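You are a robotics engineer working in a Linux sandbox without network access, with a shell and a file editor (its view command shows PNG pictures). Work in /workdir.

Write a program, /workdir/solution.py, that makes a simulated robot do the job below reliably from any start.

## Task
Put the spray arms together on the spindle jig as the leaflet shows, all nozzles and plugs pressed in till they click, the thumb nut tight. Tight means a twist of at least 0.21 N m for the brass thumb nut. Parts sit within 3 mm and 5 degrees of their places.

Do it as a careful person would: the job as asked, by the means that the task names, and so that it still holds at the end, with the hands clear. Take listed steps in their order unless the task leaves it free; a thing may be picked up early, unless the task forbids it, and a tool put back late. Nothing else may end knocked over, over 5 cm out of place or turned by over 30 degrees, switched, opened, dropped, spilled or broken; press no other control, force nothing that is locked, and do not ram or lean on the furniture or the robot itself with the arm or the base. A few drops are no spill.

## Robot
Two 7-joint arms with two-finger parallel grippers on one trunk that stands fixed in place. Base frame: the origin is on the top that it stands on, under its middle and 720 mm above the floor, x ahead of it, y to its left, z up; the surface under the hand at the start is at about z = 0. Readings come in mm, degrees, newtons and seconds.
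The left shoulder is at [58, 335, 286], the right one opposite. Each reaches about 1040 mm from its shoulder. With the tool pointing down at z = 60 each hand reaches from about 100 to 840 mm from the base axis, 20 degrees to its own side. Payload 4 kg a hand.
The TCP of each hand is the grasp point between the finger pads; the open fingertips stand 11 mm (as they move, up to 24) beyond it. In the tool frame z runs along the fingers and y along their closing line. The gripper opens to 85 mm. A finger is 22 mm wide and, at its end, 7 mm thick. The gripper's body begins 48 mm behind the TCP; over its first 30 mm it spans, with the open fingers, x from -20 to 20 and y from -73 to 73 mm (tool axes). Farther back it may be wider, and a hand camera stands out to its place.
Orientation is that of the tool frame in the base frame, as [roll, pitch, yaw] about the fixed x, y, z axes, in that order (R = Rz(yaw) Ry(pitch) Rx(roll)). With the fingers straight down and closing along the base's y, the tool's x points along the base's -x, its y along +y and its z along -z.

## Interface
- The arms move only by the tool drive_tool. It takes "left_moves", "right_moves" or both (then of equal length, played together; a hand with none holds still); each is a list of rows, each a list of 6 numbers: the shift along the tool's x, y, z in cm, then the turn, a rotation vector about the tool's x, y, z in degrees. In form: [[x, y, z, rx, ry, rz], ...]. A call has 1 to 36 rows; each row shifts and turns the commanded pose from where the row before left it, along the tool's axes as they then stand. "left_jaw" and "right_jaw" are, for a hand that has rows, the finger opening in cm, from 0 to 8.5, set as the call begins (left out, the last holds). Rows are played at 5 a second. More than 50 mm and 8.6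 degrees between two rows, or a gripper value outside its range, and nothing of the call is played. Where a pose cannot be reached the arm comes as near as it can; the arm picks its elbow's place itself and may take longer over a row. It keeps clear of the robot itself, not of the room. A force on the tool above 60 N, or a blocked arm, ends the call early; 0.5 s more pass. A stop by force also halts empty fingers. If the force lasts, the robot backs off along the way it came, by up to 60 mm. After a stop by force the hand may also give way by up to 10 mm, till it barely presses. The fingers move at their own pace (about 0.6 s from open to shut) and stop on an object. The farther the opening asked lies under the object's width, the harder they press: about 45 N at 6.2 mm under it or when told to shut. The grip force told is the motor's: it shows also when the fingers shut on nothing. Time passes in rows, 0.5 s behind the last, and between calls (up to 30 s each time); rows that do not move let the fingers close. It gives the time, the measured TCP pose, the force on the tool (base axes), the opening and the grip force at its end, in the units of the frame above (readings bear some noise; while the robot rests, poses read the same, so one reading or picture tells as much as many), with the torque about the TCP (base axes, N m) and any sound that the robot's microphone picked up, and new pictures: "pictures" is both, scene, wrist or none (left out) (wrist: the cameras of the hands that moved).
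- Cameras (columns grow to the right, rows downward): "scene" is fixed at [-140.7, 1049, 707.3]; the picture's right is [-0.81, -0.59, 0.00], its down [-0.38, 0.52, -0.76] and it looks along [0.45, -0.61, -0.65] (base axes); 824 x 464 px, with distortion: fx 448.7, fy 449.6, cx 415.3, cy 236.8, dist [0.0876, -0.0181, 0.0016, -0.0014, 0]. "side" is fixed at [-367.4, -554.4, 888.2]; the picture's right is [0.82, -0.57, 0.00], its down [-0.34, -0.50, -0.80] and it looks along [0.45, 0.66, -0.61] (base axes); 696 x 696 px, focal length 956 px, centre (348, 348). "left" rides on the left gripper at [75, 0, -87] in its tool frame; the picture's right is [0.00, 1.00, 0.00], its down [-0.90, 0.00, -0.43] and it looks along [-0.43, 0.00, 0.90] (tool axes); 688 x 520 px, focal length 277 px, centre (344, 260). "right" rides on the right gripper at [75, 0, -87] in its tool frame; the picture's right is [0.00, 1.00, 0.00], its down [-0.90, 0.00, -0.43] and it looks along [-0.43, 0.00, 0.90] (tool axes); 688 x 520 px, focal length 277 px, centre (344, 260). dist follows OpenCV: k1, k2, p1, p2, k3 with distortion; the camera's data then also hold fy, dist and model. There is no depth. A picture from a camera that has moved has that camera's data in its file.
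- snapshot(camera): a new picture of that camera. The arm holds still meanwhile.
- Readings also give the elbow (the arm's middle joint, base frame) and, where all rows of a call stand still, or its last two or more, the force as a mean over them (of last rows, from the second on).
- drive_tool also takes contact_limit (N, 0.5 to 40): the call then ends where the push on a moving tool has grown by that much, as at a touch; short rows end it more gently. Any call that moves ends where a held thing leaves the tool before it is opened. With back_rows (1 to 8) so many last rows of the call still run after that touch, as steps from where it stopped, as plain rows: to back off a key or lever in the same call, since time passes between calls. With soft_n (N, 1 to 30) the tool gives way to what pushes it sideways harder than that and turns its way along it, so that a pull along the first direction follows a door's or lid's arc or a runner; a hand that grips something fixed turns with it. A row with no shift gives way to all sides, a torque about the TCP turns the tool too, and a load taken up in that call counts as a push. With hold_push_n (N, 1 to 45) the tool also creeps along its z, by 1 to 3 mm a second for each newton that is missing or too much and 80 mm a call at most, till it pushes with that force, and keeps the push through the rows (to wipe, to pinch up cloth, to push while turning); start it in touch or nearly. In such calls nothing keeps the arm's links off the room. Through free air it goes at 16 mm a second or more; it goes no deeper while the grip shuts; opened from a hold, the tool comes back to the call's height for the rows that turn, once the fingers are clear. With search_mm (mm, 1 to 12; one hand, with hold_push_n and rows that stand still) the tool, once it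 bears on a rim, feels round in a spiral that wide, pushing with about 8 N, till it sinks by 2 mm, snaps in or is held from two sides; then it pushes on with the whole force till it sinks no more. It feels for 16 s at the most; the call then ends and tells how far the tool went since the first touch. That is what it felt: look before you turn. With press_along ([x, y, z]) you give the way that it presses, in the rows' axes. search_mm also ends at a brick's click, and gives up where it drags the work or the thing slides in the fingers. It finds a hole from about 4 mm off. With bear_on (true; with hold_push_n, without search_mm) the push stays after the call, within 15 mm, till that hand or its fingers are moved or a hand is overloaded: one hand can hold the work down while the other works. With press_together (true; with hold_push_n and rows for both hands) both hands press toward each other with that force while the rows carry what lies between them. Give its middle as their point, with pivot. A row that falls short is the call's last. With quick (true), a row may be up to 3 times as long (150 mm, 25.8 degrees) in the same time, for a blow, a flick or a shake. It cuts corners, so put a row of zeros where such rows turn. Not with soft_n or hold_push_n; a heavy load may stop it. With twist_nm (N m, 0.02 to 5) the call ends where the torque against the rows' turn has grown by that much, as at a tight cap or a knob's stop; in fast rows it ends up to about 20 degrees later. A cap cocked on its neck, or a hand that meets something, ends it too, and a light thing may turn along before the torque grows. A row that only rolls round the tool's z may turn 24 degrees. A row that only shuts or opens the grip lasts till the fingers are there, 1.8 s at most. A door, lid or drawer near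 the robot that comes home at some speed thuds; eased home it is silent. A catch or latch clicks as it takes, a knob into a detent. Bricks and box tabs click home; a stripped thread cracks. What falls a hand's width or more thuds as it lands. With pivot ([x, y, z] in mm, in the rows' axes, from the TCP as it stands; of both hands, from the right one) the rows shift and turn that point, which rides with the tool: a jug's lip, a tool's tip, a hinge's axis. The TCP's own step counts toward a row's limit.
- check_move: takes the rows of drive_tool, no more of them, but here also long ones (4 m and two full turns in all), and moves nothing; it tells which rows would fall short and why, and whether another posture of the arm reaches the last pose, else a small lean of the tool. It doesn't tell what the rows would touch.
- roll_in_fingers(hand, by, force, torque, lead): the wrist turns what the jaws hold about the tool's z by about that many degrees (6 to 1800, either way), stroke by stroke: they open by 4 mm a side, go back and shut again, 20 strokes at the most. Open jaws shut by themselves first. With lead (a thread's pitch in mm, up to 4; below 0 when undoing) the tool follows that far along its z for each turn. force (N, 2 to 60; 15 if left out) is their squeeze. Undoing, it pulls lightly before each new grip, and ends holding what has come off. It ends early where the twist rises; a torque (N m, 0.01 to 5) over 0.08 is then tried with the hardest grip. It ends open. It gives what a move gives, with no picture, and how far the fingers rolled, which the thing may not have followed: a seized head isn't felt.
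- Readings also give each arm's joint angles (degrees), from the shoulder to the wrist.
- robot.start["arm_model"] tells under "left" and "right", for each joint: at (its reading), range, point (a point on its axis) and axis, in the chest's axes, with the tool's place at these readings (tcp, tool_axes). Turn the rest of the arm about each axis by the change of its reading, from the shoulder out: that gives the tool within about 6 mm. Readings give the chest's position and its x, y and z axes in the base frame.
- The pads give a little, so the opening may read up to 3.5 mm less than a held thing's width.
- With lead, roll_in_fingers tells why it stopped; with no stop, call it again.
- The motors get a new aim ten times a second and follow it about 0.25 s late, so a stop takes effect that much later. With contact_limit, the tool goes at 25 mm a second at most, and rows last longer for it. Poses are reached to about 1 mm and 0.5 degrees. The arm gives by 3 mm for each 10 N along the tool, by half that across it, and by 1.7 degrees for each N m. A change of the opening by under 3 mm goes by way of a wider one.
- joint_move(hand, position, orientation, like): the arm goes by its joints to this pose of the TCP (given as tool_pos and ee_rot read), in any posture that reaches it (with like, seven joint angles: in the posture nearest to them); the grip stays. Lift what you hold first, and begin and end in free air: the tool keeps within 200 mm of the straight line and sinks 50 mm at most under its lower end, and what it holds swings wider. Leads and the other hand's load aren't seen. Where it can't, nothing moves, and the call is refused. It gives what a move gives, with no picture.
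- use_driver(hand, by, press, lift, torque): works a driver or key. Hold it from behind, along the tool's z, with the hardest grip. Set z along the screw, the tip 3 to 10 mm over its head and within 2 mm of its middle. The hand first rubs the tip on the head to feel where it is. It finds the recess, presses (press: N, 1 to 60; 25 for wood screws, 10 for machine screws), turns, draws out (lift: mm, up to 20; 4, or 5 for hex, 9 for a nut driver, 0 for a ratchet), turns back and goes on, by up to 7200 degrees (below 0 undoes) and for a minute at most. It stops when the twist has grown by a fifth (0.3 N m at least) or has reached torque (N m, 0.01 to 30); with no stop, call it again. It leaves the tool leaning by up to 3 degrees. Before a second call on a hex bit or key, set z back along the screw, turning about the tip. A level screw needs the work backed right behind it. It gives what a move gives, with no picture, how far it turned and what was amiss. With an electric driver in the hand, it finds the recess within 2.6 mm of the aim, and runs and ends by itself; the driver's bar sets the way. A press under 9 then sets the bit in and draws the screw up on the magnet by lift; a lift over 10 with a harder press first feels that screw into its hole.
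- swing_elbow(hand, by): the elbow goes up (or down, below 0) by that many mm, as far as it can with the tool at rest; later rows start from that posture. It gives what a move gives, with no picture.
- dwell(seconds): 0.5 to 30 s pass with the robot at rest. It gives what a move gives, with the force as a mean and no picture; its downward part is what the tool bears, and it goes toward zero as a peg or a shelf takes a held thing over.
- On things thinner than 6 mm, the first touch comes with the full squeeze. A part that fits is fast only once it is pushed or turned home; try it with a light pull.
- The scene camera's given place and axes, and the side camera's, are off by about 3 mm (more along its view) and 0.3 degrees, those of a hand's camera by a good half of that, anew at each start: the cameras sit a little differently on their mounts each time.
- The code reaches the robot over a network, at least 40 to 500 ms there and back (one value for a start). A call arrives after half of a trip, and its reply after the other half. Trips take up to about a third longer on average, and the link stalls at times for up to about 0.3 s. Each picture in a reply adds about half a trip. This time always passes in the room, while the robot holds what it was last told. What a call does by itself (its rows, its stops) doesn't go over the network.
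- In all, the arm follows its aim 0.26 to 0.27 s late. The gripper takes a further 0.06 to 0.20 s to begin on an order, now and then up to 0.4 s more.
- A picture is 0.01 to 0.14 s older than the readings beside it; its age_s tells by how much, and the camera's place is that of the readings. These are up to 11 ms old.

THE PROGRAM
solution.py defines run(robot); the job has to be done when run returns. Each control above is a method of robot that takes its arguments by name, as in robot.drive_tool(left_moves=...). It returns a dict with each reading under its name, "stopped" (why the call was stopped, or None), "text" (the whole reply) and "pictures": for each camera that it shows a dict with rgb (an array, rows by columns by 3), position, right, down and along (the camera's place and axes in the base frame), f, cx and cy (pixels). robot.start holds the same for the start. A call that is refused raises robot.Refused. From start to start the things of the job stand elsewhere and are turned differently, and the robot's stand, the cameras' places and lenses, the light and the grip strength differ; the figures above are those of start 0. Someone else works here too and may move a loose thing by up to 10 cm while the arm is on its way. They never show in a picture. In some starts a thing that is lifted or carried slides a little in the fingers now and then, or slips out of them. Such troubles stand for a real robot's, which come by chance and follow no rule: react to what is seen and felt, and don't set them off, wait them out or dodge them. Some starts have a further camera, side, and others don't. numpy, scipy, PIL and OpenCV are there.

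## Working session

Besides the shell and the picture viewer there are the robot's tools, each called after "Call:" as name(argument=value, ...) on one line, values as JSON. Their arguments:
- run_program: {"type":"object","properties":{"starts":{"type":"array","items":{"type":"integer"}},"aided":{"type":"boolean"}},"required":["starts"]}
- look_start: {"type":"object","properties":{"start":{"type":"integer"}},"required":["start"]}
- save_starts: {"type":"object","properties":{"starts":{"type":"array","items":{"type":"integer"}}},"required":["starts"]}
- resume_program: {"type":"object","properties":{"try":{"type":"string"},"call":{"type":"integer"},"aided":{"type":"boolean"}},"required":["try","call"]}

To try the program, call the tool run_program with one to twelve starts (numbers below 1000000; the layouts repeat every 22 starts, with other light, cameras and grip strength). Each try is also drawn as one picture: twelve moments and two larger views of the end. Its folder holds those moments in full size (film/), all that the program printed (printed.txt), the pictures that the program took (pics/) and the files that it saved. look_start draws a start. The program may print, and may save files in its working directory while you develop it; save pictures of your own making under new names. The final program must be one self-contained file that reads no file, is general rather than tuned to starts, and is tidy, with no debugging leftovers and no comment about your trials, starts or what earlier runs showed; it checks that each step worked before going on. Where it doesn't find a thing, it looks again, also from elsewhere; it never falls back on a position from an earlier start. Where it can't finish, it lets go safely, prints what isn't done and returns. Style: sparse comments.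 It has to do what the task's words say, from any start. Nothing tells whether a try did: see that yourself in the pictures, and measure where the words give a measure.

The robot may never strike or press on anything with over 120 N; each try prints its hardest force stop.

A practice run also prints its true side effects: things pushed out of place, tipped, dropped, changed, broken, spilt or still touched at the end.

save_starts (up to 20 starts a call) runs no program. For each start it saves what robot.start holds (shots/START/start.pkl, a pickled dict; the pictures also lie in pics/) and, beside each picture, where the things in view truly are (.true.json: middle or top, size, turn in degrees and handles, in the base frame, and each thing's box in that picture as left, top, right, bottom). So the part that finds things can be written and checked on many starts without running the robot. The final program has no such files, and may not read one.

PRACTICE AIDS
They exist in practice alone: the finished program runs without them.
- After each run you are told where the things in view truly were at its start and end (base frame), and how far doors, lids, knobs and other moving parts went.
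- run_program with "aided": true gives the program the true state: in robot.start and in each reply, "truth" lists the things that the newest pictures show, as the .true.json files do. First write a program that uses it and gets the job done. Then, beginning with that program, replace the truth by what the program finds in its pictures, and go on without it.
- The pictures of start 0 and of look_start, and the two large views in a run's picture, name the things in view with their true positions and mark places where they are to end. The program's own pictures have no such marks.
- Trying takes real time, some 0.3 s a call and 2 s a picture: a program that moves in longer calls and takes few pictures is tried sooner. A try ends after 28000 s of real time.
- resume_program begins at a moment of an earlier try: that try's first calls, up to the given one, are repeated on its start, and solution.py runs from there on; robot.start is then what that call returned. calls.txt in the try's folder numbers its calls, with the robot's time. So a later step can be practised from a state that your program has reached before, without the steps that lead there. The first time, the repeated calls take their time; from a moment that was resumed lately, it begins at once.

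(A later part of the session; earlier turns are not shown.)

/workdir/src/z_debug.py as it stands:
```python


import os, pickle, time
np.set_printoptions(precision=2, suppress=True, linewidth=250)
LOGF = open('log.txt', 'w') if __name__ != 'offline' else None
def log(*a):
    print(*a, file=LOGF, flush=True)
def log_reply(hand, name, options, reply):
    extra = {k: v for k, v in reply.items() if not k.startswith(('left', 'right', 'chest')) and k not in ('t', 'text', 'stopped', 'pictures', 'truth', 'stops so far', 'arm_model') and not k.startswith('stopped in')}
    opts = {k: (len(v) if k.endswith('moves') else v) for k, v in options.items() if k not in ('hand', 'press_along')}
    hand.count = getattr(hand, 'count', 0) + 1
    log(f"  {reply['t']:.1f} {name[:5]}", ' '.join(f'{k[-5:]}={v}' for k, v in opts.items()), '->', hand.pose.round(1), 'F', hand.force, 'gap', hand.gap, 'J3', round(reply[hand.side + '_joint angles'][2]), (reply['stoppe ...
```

Call:
run_program(starts=[30,32,34,35,36,37,38,39,40,41,42,43])

```text
start 30: the program ran to its end; ended at 47 s after 28 calls; force stops 0; side effects: none; picture: runs/017_start30/film.png
truly, at the start (base frame, mm): wash arm middle [295.0, 532.0, 9.0], turned 2.0 degrees; rinse arm middle [289.0, 96.0, 8.0], turned 6.0 degrees; bearing bush middle [408.0, 634.0, 6.0], turned 39.0 degrees; spacer sleeve middle [242.0, 749.0, 14.0], turned -45.0 degrees; thrust ring middle [54.0, 115.0, 5.0], turned -155.0 degrees; wash nozzle middle [127.0, 618.0, 12.0], turned -85.0 degrees; wash nozzle middle [452.0, 733.0, 12.0], turned 80.0 degrees; wash nozzle middle [506.0, 601.0, 12.0], turned 1.0 degrees; large end plug middle [36.0, 616.0, 12.0], turned -146.0 degrees; wash nozzle middle [329.0, 753.0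, 12.0], turned 170.0 degrees; wash nozzle middle [129.0, 715.0, 12.0], turned -170.0 degrees; wash nozzle middle [372.0, 765.0, 12.0], turned 26.0 degrees; large end plug middle [193.0, 748.0, 12.0], turned -16.0 degrees; rinse nozzle middle [444.0, -9.0, 12.0], turned -102.0 degrees; small end plug middle [395.0, -29.0, 12.0], turned -27.0 degrees; small end plug middle [7.0, 225.0, 12.0], turned 167.0 degrees
truly, at the end (base frame, mm): wash arm middle [295.0, 532.0, 9.0], turned 2.0 degrees; rinse arm middle [289.0, 96.0, 8.0], turned 6.0 degrees; bearing bush middle [408.0, 634.0, 6.0], turned 39.0 degrees; spacer sleeve middle [242.0, 749.0, 14.0], turned -45.0 degrees; thrust ring middle [54.0, 115.0, 5.0], turned -155.0 degrees; wash nozzle middle [127.0, 618.0, 12.0], turned -85.0 degrees; wash nozzle middle [452.0, 733.0, 12.0], turned 80.0 degrees; wash nozzle middle [506.0, 601.0, 12.0], turned 1.0 degrees; large end plug middle [36.0, 616.0, 12.0], turned -146.0 degrees; wash nozzle middle [329.0, 753.0, 12.0], turned 170.0 degrees; wash nozzle middle [129.0, 715.0, 12.0], turned -170.0 degrees; wash nozzle middle [372.0, 765.0, 12.0], turned 26.0 degrees; large end plug middle [193.0, 748.0, 12.0], turned -16.0 degrees; rinse nozzle middle [444.0, -9.0, 12.0], turned -102.0 degrees; small end plug middle [395.0, -29.0, 12.0], turned -27.0 degrees; small end plug middle [7.0, 225.0, 12.0], turned 167.0 degrees

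start 32: the program ran to its end; ended at 48 s after 28 calls; force stops 0; side effects: none; picture: runs/017_start32/film.png
truly, at the start (base frame, mm): wash arm middle [350.0, 592.0, 9.0], turned 1.0 degrees; rinse arm middle [350.0, 152.0, 8.0], turned 2.0 degrees; bearing bush middle [616.0, 728.0, 6.0], turned 103.0 degrees; spacer sleeve middle [77.0, 676.0, 14.0], turned 27.0 degrees; thrust ring middle [615.0, 68.0, 5.0], turned 9.0 degrees; wash nozzle middle [465.0, 681.0, 12.0], turned -1.0 degrees; wash nozzle middle [152.0, 487.0, 12.0], turned 150.0 degrees; wash nozzle middle [178.0, 821.0, 12.0], turned -152.0 degrees; large end plug middle [51.0, 600.0, 12.0], turned 123.0 degrees; wash nozzle middle [546.0, 649.0, 12.0], turned 133.0 degrees; wash nozzle middle [532.0, 824.0, 12.0], turned -143.0 degrees; wash nozzle middle [104.0, 566.0, 12.0], turned 16.0 degrees; large end plug middle [377.0, 784.0, 12.0], turned -120.0 degrees; rinse nozzle middle [263.0, 107.0, 12.0], turned -177.0 degrees; small end plug middle [126.0, 76.0, 12.0], turned 159.0 degrees; small end plug middle [171.0, 138.0, 12.0], turned -74.0 degrees
truly, at the end (base frame, mm): wash arm middle [350.0, 592.0, 9.0], turned 1.0 degrees; rinse arm middle [350.0, 152.0, 8.0], turned 2.0 degrees; bearing bush middle [616.0, 728.0, 6.0], turned 103.0 degrees; spacer sleeve middle [77.0, 676.0, 14.0], turned 27.0 degrees; thrust ring middle [615.0, 68.0, 5.0], turned 9.0 degrees; wash nozzle middle [465.0, 681.0, 12.0], turned -1.0 degrees; wash nozzle middle [152.0, 487.0, 12.0], turned 150.0 degrees; wash nozzle middle [178.0, 821.0, 12.0], turned -152.0 degrees; large end plug middle [51.0, 600.0, 12.0], turned 123.0 degrees; wash nozzle middle [546.0, 649.0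, 12.0], turned 133.0 degrees; wash nozzle middle [532.0, 824.0, 12.0], turned -143.0 degrees; wash nozzle middle [104.0, 566.0, 12.0], turned 16.0 degrees; large end plug middle [377.0, 784.0, 12.0], turned -120.0 degrees; rinse nozzle middle [263.0, 107.0, 12.0], turned -177.0 degrees; small end plug middle [126.0, 76.0, 12.0], turned 159.0 degrees; small end plug middle [171.0, 138.0, 12.0], turned -74.0 degrees

start 34: the program ran to its end; ended at 39 s after 27 calls; force stops 0; side effects: none; picture: runs/017_start34/film.png
truly, at the start (base frame, mm): wash arm middle [339.0, 608.0, 9.0], turned -4.0 degrees; rinse arm middle [319.0, 169.0, 8.0], turned 3.0 degrees; bearing bush middle [593.0, 630.0, 6.0], turned -12.0 degrees; spacer sleeve middle [540.0, 640.0, 14.0], turned -55.0 degrees; thrust ring middle [582.0, 30.0, 5.0], turned -39.0 degrees; wash nozzle middle [231.0, 808.0, 12.0], turned 106.0 degrees; wash nozzle middle [345.0, 807.0, 12.0], turned -73.0 degrees; wash nozzle middle [67.0, 677.0, 12.0], turned 132.0 degrees; large end plug middle [414.0, 823.0, 12.0], turned -16.0 degrees; wash nozzle middle [126.0, 679.0, 12.0], turned -135.0 degrees; wash nozzle middle [622.0, 728.0, 12.0], turned 114.0 degrees; wash nozzle middle [123.0, 453.0, 12.0], turned 115.0 degrees; large end plug middle [426.0, 764.0, 12.0], turned -22.0 degrees; rinse nozzle middle [420.0, 113.0, 12.0], turned 88.0 degrees; small end plug middle [491.0, 75.0, 12.0], turned -26.0 degrees; small end plug middle [168.0, 66.0, 12.0], turned 135.0 degrees
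truly, at the end (base frame, mm): wash arm middle [339.0, 608.0, 9.0], turned -4.0 degrees; rinse arm middle [319.0, 169.0, 8.0], turned 3.0 degrees; bearing bush middle [593.0, 630.0, 6.0], turned -12.0 degrees; spacer sleeve middle [540.0, 640.0, 14.0], turned -55.0 degrees; thrust ring middle [582.0, 30.0, 5.0], turned -39.0 degrees; wash nozzle middle [231.0, 808.0, 12.0], turned 106.0 degrees; wash nozzle middle [345.0, 807.0, 12.0], turned -73.0 degrees; wash nozzle middle [67.0, 677.0, 12.0], turned 132.0 degrees; large end plug middle [414.0, 823.0, 12.0], turned -16.0 degrees; wash nozzle middle [126.0, 679.0, 12.0], turned -135.0 degrees; wash nozzle middle [622.0, 728.0, 12.0], turned 114.0 degrees; wash nozzle middle [123.0, 453.0, 12.0], turned 115.0 degrees; large end plug middle [426.0, 764.0, 12.0], turned -22.0 degrees; rinse nozzle middle [420.0, 113.0, 12.0], turned 88.0 degrees; small end plug middle [491.0, 75.0, 12.0], turned -26.0 degrees; small end plug middle [168.0, 66.0, 12.0], turned 135.0 degrees

start 35: the program ran to its end; ended at 48 s after 28 calls; force stops 0; side effects: none; picture: runs/017_start35/film.png
truly, at the start (base frame, mm): wash arm middle [341.0, 500.0, 9.0], turned -7.0 degrees; rinse arm middle [351.0, 66.0, 8.0], turned -1.0 degrees; bearing bush middle [552.0, 670.0, 6.0], turned -21.0 degrees; spacer sleeve middle [383.0, 724.0, 14.0], turned -151.0 degrees; thrust ring middle [412.0, -61.0, 5.0], turned -66.0 degrees; wash nozzle middle [255.0, 694.0, 12.0], turned -49.0 degrees; wash nozzle middle [137.0, 247.0, 12.0], turned 68.0 degrees; wash nozzle middle [137.0, 345.0, 12.0], turned -101.0 degrees; large end plug middle [141.0, 722.0, 12.0], turned -64.0 degrees; wash nozzle middle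 [150.0, 670.0, 12.0], turned -1.0 degrees; wash nozzle middle [249.0, 744.0, 12.0], turned -85.0 degrees; wash nozzle middle [536.0, 524.0, 12.0], turned 177.0 degrees; large end plug middle [439.0, 659.0, 12.0], turned 115.0 degrees; rinse nozzle middle [165.0, 149.0, 12.0], turned 107.0 degrees; small end plug middle [126.0, 68.0, 12.0], turned -87.0 degrees; small end plug middle [175.0, 210.0, 12.0], turned 94.0 degrees
truly, at the end (base frame, mm): wash arm middle [341.0, 500.0, 9.0], turned -7.0 degrees; rinse arm middle [351.0, 66.0, 8.0], turned -1.0 degrees; bearing bush middle [552.0, 670.0, 6.0], turned -21.0 degrees; spacer sleeve middle [383.0, 724.0, 14.0], turned -151.0 degrees; thrust ring middle [412.0, -61.0, 5.0], turned -66.0 degrees; wash nozzle middle [255.0, 694.0, 12.0], turned -49.0 degrees; wash nozzle middle [137.0, 247.0, 12.0], turned 68.0 degrees; wash nozzle middle [137.0, 345.0, 12.0], turned -101.0 degrees; large end plug middle [141.0, 722.0, 12.0], turned -64.0 degrees; wash nozzle middle [150.0, 670.0, 12.0], turned -1.0 degrees; wash nozzle middle [249.0, 744.0, 12.0], turned -85.0 degrees; wash nozzle middle [536.0, 524.0, 12.0], turned 177.0 degrees; large end plug middle [439.0, 659.0, 12.0], turned 115.0 degrees; rinse nozzle middle [165.0, 149.0, 12.0], turned 107.0 degrees; small end plug middle [126.0, 68.0, 12.0], turned -87.0 degrees; small end plug middle [175.0, 210.0, 12.0], turned 94.0 degrees

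start 36: the program ran to its end; ended at 40 s after 27 calls; force stops 0; side effects: none; picture: runs/017_start36/film.png
truly, at the start (base frame, mm): wash arm middle [329.0, 596.0, 9.0], turned -1.0 degrees; rinse arm middle [327.0, 141.0, 8.0], turned -7.0 degrees; bearing bush middle [157.0, 791.0, 6.0], turned -93.0 degrees; spacer sleeve middle [473.0, 816.0, 14.0], turned -179.0 degrees; thrust ring middle [395.0, -28.0, 5.0], turned -90.0 degrees; wash nozzle middle [158.0, 372.0, 12.0], turned 86.0 degrees; wash nozzle middle [579.0, 708.0, 12.0], turned -124.0 degrees; wash nozzle middle [631.0, 699.0, 12.0], turned -68.0 degrees; large end plug middle [468.0, 697.0, 12.0], turned 0.0 degrees; wash nozzle middle [142.0, 471.0, 12.0], turned 87.0 degrees; wash nozzle middle [180.0, 543.0, 12.0], turned 17.0 degrees; wash nozzle middle [177.0, 690.0, 12.0], turned 86.0 degrees; large end plug middle [75.0, 707.0, 12.0], turned 63.0 degrees; rinse nozzle middle [182.0, 304.0, 12.0], turned -120.0 degrees; small end plug middle [177.0, 210.0, 12.0], turned -53.0 degrees; small end plug middle [577.0, 50.0, 12.0], turned 28.0 degrees
truly, at the end (base frame, mm): wash arm middle [329.0, 596.0, 9.0], turned -1.0 degrees; rinse arm middle [327.0, 141.0, 8.0], turned -7.0 degrees; bearing bush middle [157.0, 791.0, 6.0], turned -93.0 degrees; spacer sleeve middle [473.0, 816.0, 14.0], turned -179.0 degrees; thrust ring middle [395.0, -28.0, 5.0], turned -90.0 degrees; wash nozzle middle [158.0, 372.0, 12.0], turned 86.0 degrees; wash nozzle middle [579.0, 708.0, 12.0], turned -124.0 degrees; wash nozzle middle [631.0, 699.0, 12.0], turned -68.0 degrees; large end plug middle [468.0, 697.0, 12.0], turned 0.0 degrees; wash nozzle middle [142.0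, 471.0, 12.0], turned 87.0 degrees; wash nozzle middle [180.0, 543.0, 12.0], turned 17.0 degrees; wash nozzle middle [177.0, 690.0, 12.0], turned 86.0 degrees; large end plug middle [75.0, 707.0, 12.0], turned 63.0 degrees; rinse nozzle middle [182.0, 304.0, 12.0], turned -120.0 degrees; small end plug middle [177.0, 210.0, 12.0], turned -53.0 degrees; small end plug middle [577.0, 50.0, 12.0], turned 28.0 degrees

start 37: the program ran to its end; ended at 46 s after 28 calls; force stops 0; side effects: none; picture: runs/017_start37/film.png
truly, at the start (base frame, mm): wash arm middle [328.0, 476.0, 9.0], turned -1.0 degrees; rinse arm middle [332.0, 37.0, 8.0], turned -1.0 degrees; bearing bush middle [494.0, 581.0, 6.0], turned -53.0 degrees; spacer sleeve middle [361.0, 702.0, 14.0], turned 129.0 degrees; thrust ring middle [391.0, -41.0, 5.0], turned 179.0 degrees; wash nozzle middle [175.0, 609.0, 12.0], turned 99.0 degrees; wash nozzle middle [297.0, 713.0, 12.0], turned 125.0 degrees; wash nozzle middle [406.0, 717.0, 12.0], turned -126.0 degrees; large end plug middle [438.0, 559.0, 12.0], turned -169.0 degrees; wash nozzle middle [118.0, 461.0, 12.0], turned 20.0 degrees; wash nozzle middle [132.0, 631.0, 12.0], turned -121.0 degrees; wash nozzle middle [409.0, 675.0, 12.0], turned -178.0 degrees; large end plug middle [65.0, 570.0, 12.0], turned 79.0 degrees; rinse nozzle middle [148.0, 113.0, 12.0], turned 51.0 degrees; small end plug middle [543.0, -56.0, 12.0], turned -27.0 degrees; small end plug middle [90.0, 56.0, 12.0], turned -119.0 degrees
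truly, at the end (base frame, mm): wash arm middle [328.0, 476.0, 9.0], turned -1.0 degrees; rinse arm middle [332.0, 37.0, 8.0], turned -1.0 degrees; bearing bush middle [494.0, 581.0, 6.0], turned -53.0 degrees; spacer sleeve middle [361.0, 702.0, 14.0], turned 129.0 degrees; thrust ring middle [391.0, -41.0, 5.0], turned 179.0 degrees; wash nozzle middle [175.0, 609.0, 12.0], turned 99.0 degrees; wash nozzle middle [297.0, 713.0, 12.0], turned 125.0 degrees; wash nozzle middle [406.0, 717.0, 12.0], turned -126.0 degrees; large end plug middle [438.0, 559.0, 12.0], turned -169.0 degrees; wash nozzle middle [118.0, 461.0, 12.0], turned 20.0 degrees; wash nozzle middle [132.0, 631.0, 12.0], turned -121.0 degrees; wash nozzle middle [409.0, 675.0, 12.0], turned -178.0 degrees; large end plug middle [65.0, 570.0, 12.0], turned 79.0 degrees; rinse nozzle middle [148.0, 113.0, 12.0], turned 51.0 degrees; small end plug middle [543.0, -56.0, 12.0], turned -27.0 degrees; small end plug middle [90.0, 56.0, 12.0], turned -119.0 degrees

start 38: the program ran to its end; ended at 37 s after 27 calls; force stops 0; side effects: none; picture: runs/017_start38/film.png
truly, at the start (base frame, mm): wash arm middle [350.0, 592.0, 9.0], turned -2.0 degrees; rinse arm middle [353.0, 155.0, 8.0], turned 5.0 degrees; bearing bush middle [448.0, 732.0, 6.0], turned 135.0 degrees; spacer sleeve middle [438.0, 661.0, 14.0], turned 103.0 degrees; thrust ring middle [477.0, 81.0, 5.0], turned 87.0 degrees; wash nozzle middle [482.0, 680.0, 12.0], turned 12.0 degrees; wash nozzle middle [499.0, 812.0, 12.0], turned -110.0 degrees; wash nozzle middle [402.0, 826.0, 12.0], turned -92.0 degrees; large end plug middle [117.0, 748.0, 12.0], turned -133.0 degrees; wash nozzle middle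 [567.0, 697.0, 12.0], turned 48.0 degrees; wash nozzle middle [351.0, 835.0, 12.0], turned 98.0 degrees; wash nozzle middle [87.0, 510.0, 12.0], turned -11.0 degrees; large end plug middle [153.0, 624.0, 12.0], turned -140.0 degrees; rinse nozzle middle [171.0, 303.0, 12.0], turned -120.0 degrees; small end plug middle [160.0, 13.0, 12.0], turned -4.0 degrees; small end plug middle [139.0, 355.0, 12.0], turned 179.0 degrees
truly, at the end (base frame, mm): wash arm middle [350.0, 592.0, 9.0], turned -2.0 degrees; rinse arm middle [353.0, 155.0, 8.0], turned 5.0 degrees; bearing bush middle [448.0, 732.0, 6.0], turned 135.0 degrees; spacer sleeve middle [438.0, 661.0, 14.0], turned 103.0 degrees; thrust ring middle [477.0, 81.0, 5.0], turned 87.0 degrees; wash nozzle middle [482.0, 680.0, 12.0], turned 12.0 degrees; wash nozzle middle [499.0, 812.0, 12.0], turned -110.0 degrees; wash nozzle middle [402.0, 826.0, 12.0], turned -92.0 degrees; large end plug middle [117.0, 748.0, 12.0], turned -133.0 degrees; wash nozzle middle [567.0, 697.0, 12.0], turned 48.0 degrees; wash nozzle middle [351.0, 835.0, 12.0], turned 98.0 degrees; wash nozzle middle [87.0, 510.0, 12.0], turned -11.0 degrees; large end plug middle [153.0, 624.0, 12.0], turned -140.0 degrees; rinse nozzle middle [171.0, 303.0, 12.0], turned -120.0 degrees; small end plug middle [160.0, 13.0, 12.0], turned -4.0 degrees; small end plug middle [139.0, 355.0, 12.0], turned 179.0 degrees

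start 39: the program ran to its end; ended at 41 s after 29 calls; force stops 0; side effects: none; picture: runs/017_start39/film.png
truly, at the start (base frame, mm): wash arm middle [350.0, 592.0, 9.0], turned -2.0 degrees; rinse arm middle [348.0, 140.0, 8.0], turned -4.0 degrees; bearing bush middle [455.0, 725.0, 6.0], turned -134.0 degrees; spacer sleeve middle [150.0, 562.0, 14.0], turned -79.0 degrees; thrust ring middle [450.0, 21.0, 5.0], turned 112.0 degrees; wash nozzle middle [350.0, 825.0, 12.0], turned 89.0 degrees; wash nozzle middle [87.0, 576.0, 12.0], turned -106.0 degrees; wash nozzle middle [475.0, 788.0, 12.0], turned -167.0 degrees; large end plug middle [83.0, 755.0, 12.0], turned -45.0 degrees; wash nozzle middle [583.0, 672.0, 12.0], turned 84.0 degrees; wash nozzle middle [301.0, 786.0, 12.0], turned 37.0 degrees; wash nozzle middle [234.0, 802.0, 12.0], turned -41.0 degrees; large end plug middle [176.0, 456.0, 12.0], turned 91.0 degrees; rinse nozzle middle [134.0, 154.0, 12.0], turned 166.0 degrees; small end plug middle [173.0, 314.0, 12.0], turned 143.0 degrees; small end plug middle [92.0, 35.0, 12.0], turned 69.0 degrees
truly, at the end (base frame, mm): wash arm middle [350.0, 592.0, 9.0], turned -2.0 degrees; rinse arm middle [348.0, 140.0, 8.0], turned -4.0 degrees; bearing bush middle [455.0, 725.0, 6.0], turned -134.0 degrees; spacer sleeve middle [150.0, 562.0, 14.0], turned -79.0 degrees; thrust ring middle [450.0, 21.0, 5.0], turned 112.0 degrees; wash nozzle middle [350.0, 825.0, 12.0], turned 89.0 degrees; wash nozzle middle [87.0, 576.0, 12.0], turned -106.0 degrees; wash nozzle middle [475.0, 788.0, 12.0], turned -167.0 degrees; large end plug middle [83.0, 755.0, 12.0], turned -45.0 degrees; wash nozzle middle [583.0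, 672.0, 12.0], turned 84.0 degrees; wash nozzle middle [301.0, 786.0, 12.0], turned 37.0 degrees; wash nozzle middle [234.0, 802.0, 12.0], turned -41.0 degrees; large end plug middle [176.0, 456.0, 12.0], turned 91.0 degrees; rinse nozzle middle [134.0, 154.0, 12.0], turned 166.0 degrees; small end plug middle [173.0, 314.0, 12.0], turned 143.0 degrees; small end plug middle [92.0, 35.0, 12.0], turned 69.0 degrees

start 40: the program ran to its end; ended at 46 s after 27 calls; force stops 0; side effects: none; picture: runs/017_start40/film.png
truly, at the start (base frame, mm): wash arm middle [225.0, 547.0, 9.0], turned 3.0 degrees; rinse arm middle [288.0, 117.0, 8.0], turned -3.0 degrees; bearing bush middle [482.0, 737.0, 6.0], turned -60.0 degrees; spacer sleeve middle [532.0, 573.0, 14.0], turned 25.0 degrees; thrust ring middle [521.0, 26.0, 5.0], turned 151.0 degrees; wash nozzle middle [582.0, 563.0, 12.0], turned -170.0 degrees; wash nozzle middle [83.0, 722.0, 12.0], turned -161.0 degrees; wash nozzle middle [391.0, 622.0, 12.0], turned -84.0 degrees; large end plug middle [427.0, 687.0, 12.0], turned -8.0 degrees; wash nozzle middle [392.0, 757.0, 12.0], turned 126.0 degrees; wash nozzle middle [106.0, 647.0, 12.0], turned 113.0 degrees; wash nozzle middle [157.0, 774.0, 12.0], turned 87.0 degrees; large end plug middle [309.0, 755.0, 12.0], turned 104.0 degrees; rinse nozzle middle [472.0, -40.0, 12.0], turned -147.0 degrees; small end plug middle [236.0, 61.0, 12.0], turned -96.0 degrees; small end plug middle [108.0, 93.0, 12.0], turned 160.0 degrees
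truly, at the end (base frame, mm): wash arm middle [225.0, 547.0, 9.0], turned 3.0 degrees; rinse arm middle [288.0, 117.0, 8.0], turned -3.0 degrees; bearing bush middle [482.0, 737.0, 6.0], turned -60.0 degrees; spacer sleeve middle [532.0, 573.0, 14.0], turned 25.0 degrees; thrust ring middle [521.0, 26.0, 5.0], turned 151.0 degrees; wash nozzle middle [582.0, 563.0, 12.0], turned -170.0 degrees; wash nozzle middle [83.0, 722.0, 12.0], turned -161.0 degrees; wash nozzle middle [391.0, 622.0, 12.0], turned -84.0 degrees; large end plug middle [427.0, 687.0, 12.0], turned -8.0 degrees; wash nozzle middle [392.0, 757.0, 12.0], turned 126.0 degrees; wash nozzle middle [106.0, 647.0, 12.0], turned 113.0 degrees; wash nozzle middle [157.0, 774.0, 12.0], turned 87.0 degrees; large end plug middle [309.0, 755.0, 12.0], turned 104.0 degrees; rinse nozzle middle [472.0, -40.0, 12.0], turned -147.0 degrees; small end plug middle [236.0, 61.0, 12.0], turned -96.0 degrees; small end plug middle [108.0, 93.0, 12.0], turned 160.0 degrees

start 41: the program ran to its end; ended at 49 s after 27 calls; force stops 0; side effects: none; picture: runs/017_start41/film.png
truly, at the start (base frame, mm): wash arm middle [258.0, 561.0, 9.0], turned -1.0 degrees; rinse arm middle [350.0, 102.0, 8.0], turned 2.0 degrees; bearing bush middle [654.0, 710.0, 6.0], turned 69.0 degrees; spacer sleeve middle [472.0, 764.0, 14.0], turned 80.0 degrees; thrust ring middle [75.0, 74.0, 5.0], turned -108.0 degrees; wash nozzle middle [181.0, 717.0, 12.0], turned 16.0 degrees; wash nozzle middle [428.0, 765.0, 12.0], turned 109.0 degrees; wash nozzle middle [155.0, 644.0, 12.0], turned -142.0 degrees; large end plug middle [541.0, 651.0, 12.0], turned 107.0 degrees; wash nozzle middle [481.0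, 683.0, 12.0], turned 83.0 degrees; wash nozzle middle [230.0, 766.0, 12.0], turned 64.0 degrees; wash nozzle middle [608.0, 571.0, 12.0], turned -15.0 degrees; large end plug middle [486.0, 581.0, 12.0], turned -157.0 degrees; rinse nozzle middle [108.0, 250.0, 12.0], turned 75.0 degrees; small end plug middle [468.0, -23.0, 12.0], turned 1.0 degrees; small end plug middle [76.0, 180.0, 12.0], turned 40.0 degrees
truly, at the end (base frame, mm): wash arm middle [258.0, 561.0, 9.0], turned -1.0 degrees; rinse arm middle [350.0, 102.0, 8.0], turned 2.0 degrees; bearing bush middle [654.0, 710.0, 6.0], turned 69.0 degrees; spacer sleeve middle [472.0, 764.0, 14.0], turned 80.0 degrees; thrust ring middle [75.0, 74.0, 5.0], turned -108.0 degrees; wash nozzle middle [181.0, 717.0, 12.0], turned 16.0 degrees; wash nozzle middle [428.0, 765.0, 12.0], turned 109.0 degrees; wash nozzle middle [155.0, 644.0, 12.0], turned -142.0 degrees; large end plug middle [541.0, 651.0, 12.0], turned 107.0 degrees; wash nozzle middle [481.0, 683.0, 12.0], turned 83.0 degrees; wash nozzle middle [230.0, 766.0, 12.0], turned 64.0 degrees; wash nozzle middle [608.0, 571.0, 12.0], turned -15.0 degrees; large end plug middle [486.0, 581.0, 12.0], turned -157.0 degrees; rinse nozzle middle [108.0, 250.0, 12.0], turned 75.0 degrees; small end plug middle [468.0, -23.0, 12.0], turned 1.0 degrees; small end plug middle [76.0, 180.0, 12.0], turned 40.0 degrees

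start 42: the program ran to its end; ended at 51 s after 27 calls; force stops 0; side effects: none; picture: runs/017_start42/film.png
truly, at the start (base frame, mm): wash arm middle [299.0, 627.0, 9.0], turned 0.0 degrees; rinse arm middle [294.0, 219.0, 8.0], turned 2.0 degrees; bearing bush middle [205.0, 852.0, 6.0], turned -108.0 degrees; spacer sleeve middle [396.0, 755.0, 14.0], turned -42.0 degrees; thrust ring middle [491.0, 107.0, 5.0], turned -78.0 degrees; wash nozzle middle [470.0, 879.0, 12.0], turned 27.0 degrees; wash nozzle middle [159.0, 835.0, 12.0], turned 158.0 degrees; wash nozzle middle [510.0, 703.0, 12.0], turned -65.0 degrees; large end plug middle [462.0, 769.0, 12.0], turned 72.0 degrees; wash nozzle middle [47.0, 739.0, 12.0], turned -88.0 degrees; wash nozzle middle [103.0, 560.0, 12.0], turned -76.0 degrees; wash nozzle middle [425.0, 833.0, 12.0], turned 108.0 degrees; large end plug middle [36.0, 623.0, 12.0], turned -141.0 degrees; rinse nozzle middle [22.0, 81.0, 12.0], turned 88.0 degrees; small end plug middle [495.0, 43.0, 12.0], turned -49.0 degrees; small end plug middle [58.0, 104.0, 12.0], turned -110.0 degrees
truly, at the end (base frame, mm): wash arm middle [299.0, 627.0, 9.0], turned 0.0 degrees; rinse arm middle [294.0, 219.0, 8.0], turned 2.0 degrees; bearing bush middle [205.0, 852.0, 6.0], turned -108.0 degrees; spacer sleeve middle [396.0, 755.0, 14.0], turned -42.0 degrees; thrust ring middle [491.0, 107.0, 5.0], turned -78.0 degrees; wash nozzle middle [470.0, 879.0, 12.0], turned 27.0 degrees; wash nozzle middle [159.0, 835.0, 12.0], turned 158.0 degrees; wash nozzle middle [510.0, 703.0, 12.0], turned -65.0 degrees; large end plug middle [462.0, 769.0, 12.0], turned 72.0 degrees; wash nozzle middle [47.0,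 739.0, 12.0], turned -88.0 degrees; wash nozzle middle [103.0, 560.0, 12.0], turned -76.0 degrees; wash nozzle middle [425.0, 833.0, 12.0], turned 108.0 degrees; large end plug middle [36.0, 623.0, 12.0], turned -141.0 degrees; rinse nozzle middle [22.0, 81.0, 12.0], turned 88.0 degrees; small end plug middle [495.0, 43.0, 12.0], turned -49.0 degrees; small end plug middle [58.0, 104.0, 12.0], turned -110.0 degrees

start 43: the program ran to its end; ended at 43 s after 27 calls; force stops 0; side effects: none; picture: runs/017_start43/film.png
truly, at the start (base frame, mm): wash arm middle [288.0, 542.0, 9.0], turned -1.0 degrees; rinse arm middle [275.0, 85.0, 8.0], turned -2.0 degrees; bearing bush middle [384.0, 644.0, 6.0], turned 65.0 degrees; spacer sleeve middle [467.0, 771.0, 14.0], turned 104.0 degrees; thrust ring middle [492.0, 63.0, 5.0], turned -70.0 degrees; wash nozzle middle [-18.0, 427.0, 12.0], turned 110.0 degrees; wash nozzle middle [98.0, 581.0, 12.0], turned 100.0 degrees; wash nozzle middle [279.0, 761.0, 12.0], turned 70.0 degrees; large end plug middle [389.0, 749.0, 12.0], turned -28.0 degrees; wash nozzle middle [247.0, 706.0, 16.0], turned 0.0 degrees; wash nozzle middle [101.0, 510.0, 12.0], turned -106.0 degrees; wash nozzle middle [603.0, 698.0, 12.0], turned -164.0 degrees; large end plug middle [531.0, 646.0, 12.0], turned 25.0 degrees; rinse nozzle middle [131.0, 228.0, 12.0], turned -69.0 degrees; small end plug middle [78.0, 247.0, 12.0], turned -29.0 degrees; small end plug middle [-26.0, 138.0, 12.0], turned 142.0 degrees
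truly, at the end (base frame, mm): wash arm middle [288.0, 542.0, 9.0], turned -1.0 degrees; rinse arm middle [275.0, 85.0, 8.0], turned -2.0 degrees; bearing bush middle [384.0, 644.0, 6.0], turned 65.0 degrees; spacer sleeve middle [467.0, 771.0, 14.0], turned 104.0 degrees; thrust ring middle [492.0, 63.0, 5.0], turned -70.0 degrees; wash nozzle middle [-18.0, 427.0, 12.0], turned 110.0 degrees; wash nozzle middle [98.0, 581.0, 12.0], turned 100.0 degrees; wash nozzle middle [279.0, 761.0, 12.0], turned 70.0 degrees; large end plug middle [389.0, 749.0, 12.0], turned -28.0 degrees; wash nozzle middle [247.0, 706.0, 16.0], turned 0.0 degrees; wash nozzle middle [101.0, 510.0, 12.0], turned -106.0 degrees; wash nozzle middle [603.0, 698.0, 12.0], turned -164.0 degrees; large end plug middle [531.0, 646.0, 12.0], turned 25.0 degrees; rinse nozzle middle [131.0, 228.0, 12.0], turned -69.0 degrees; small end plug middle [78.0, 247.0, 12.0], turned -29.0 degrees; small end plug middle [-26.0, 138.0, 12.0], turned 142.0 degrees
```

```bash
cd /workdir && ls src tmp runs | head -120 && cat build.sh
```

```text
runs:
003_start0
004_start0
005_start0
006_start0
007_start0
007_start1
007_start11
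007_start12
007_start2
007_start21
007_start3
007_start4
007_start5
007_start6
007_start7
007_start9
008_start0
009_start0
010_start0
011_start0
012_start0
013_start0
014_start7
015_start0
016_start0
017_start30
017_start32
017_start34
017_start35
017_start36
017_start37
017_start38
017_start39
017_start40
017_start41
017_start42
017_start43

src:
a_base.py
b_parts.py
c_vision.py
d_plan.py
e_hand.py
f_bench.py
z_debug.py

tmp:
a.png
b.png
efit.py
fake.py
fj.py
fj2.py
fj_model.py
fp.py
g.py
kin.py
leaf.png
leaf.py
m0.png
m12.png
m18.png
m6.png
mont.py
mos.py
t1.py
u.py
vt.py
#!/bin/bash
# ./build.sh [final] [extra.py] : concatenates src into solution.py ("final" strips lines marked #DBG)
cd /workdir
if [ "$1" = final ]; then cat src/[a-g]_*.py | grep -v '#DBG' > solution.py
else cat src/[a-g]_*.py src/z_debug.py $1 > solution.py; fi
python -m py_compile solution.py && wc -l solution.py
```

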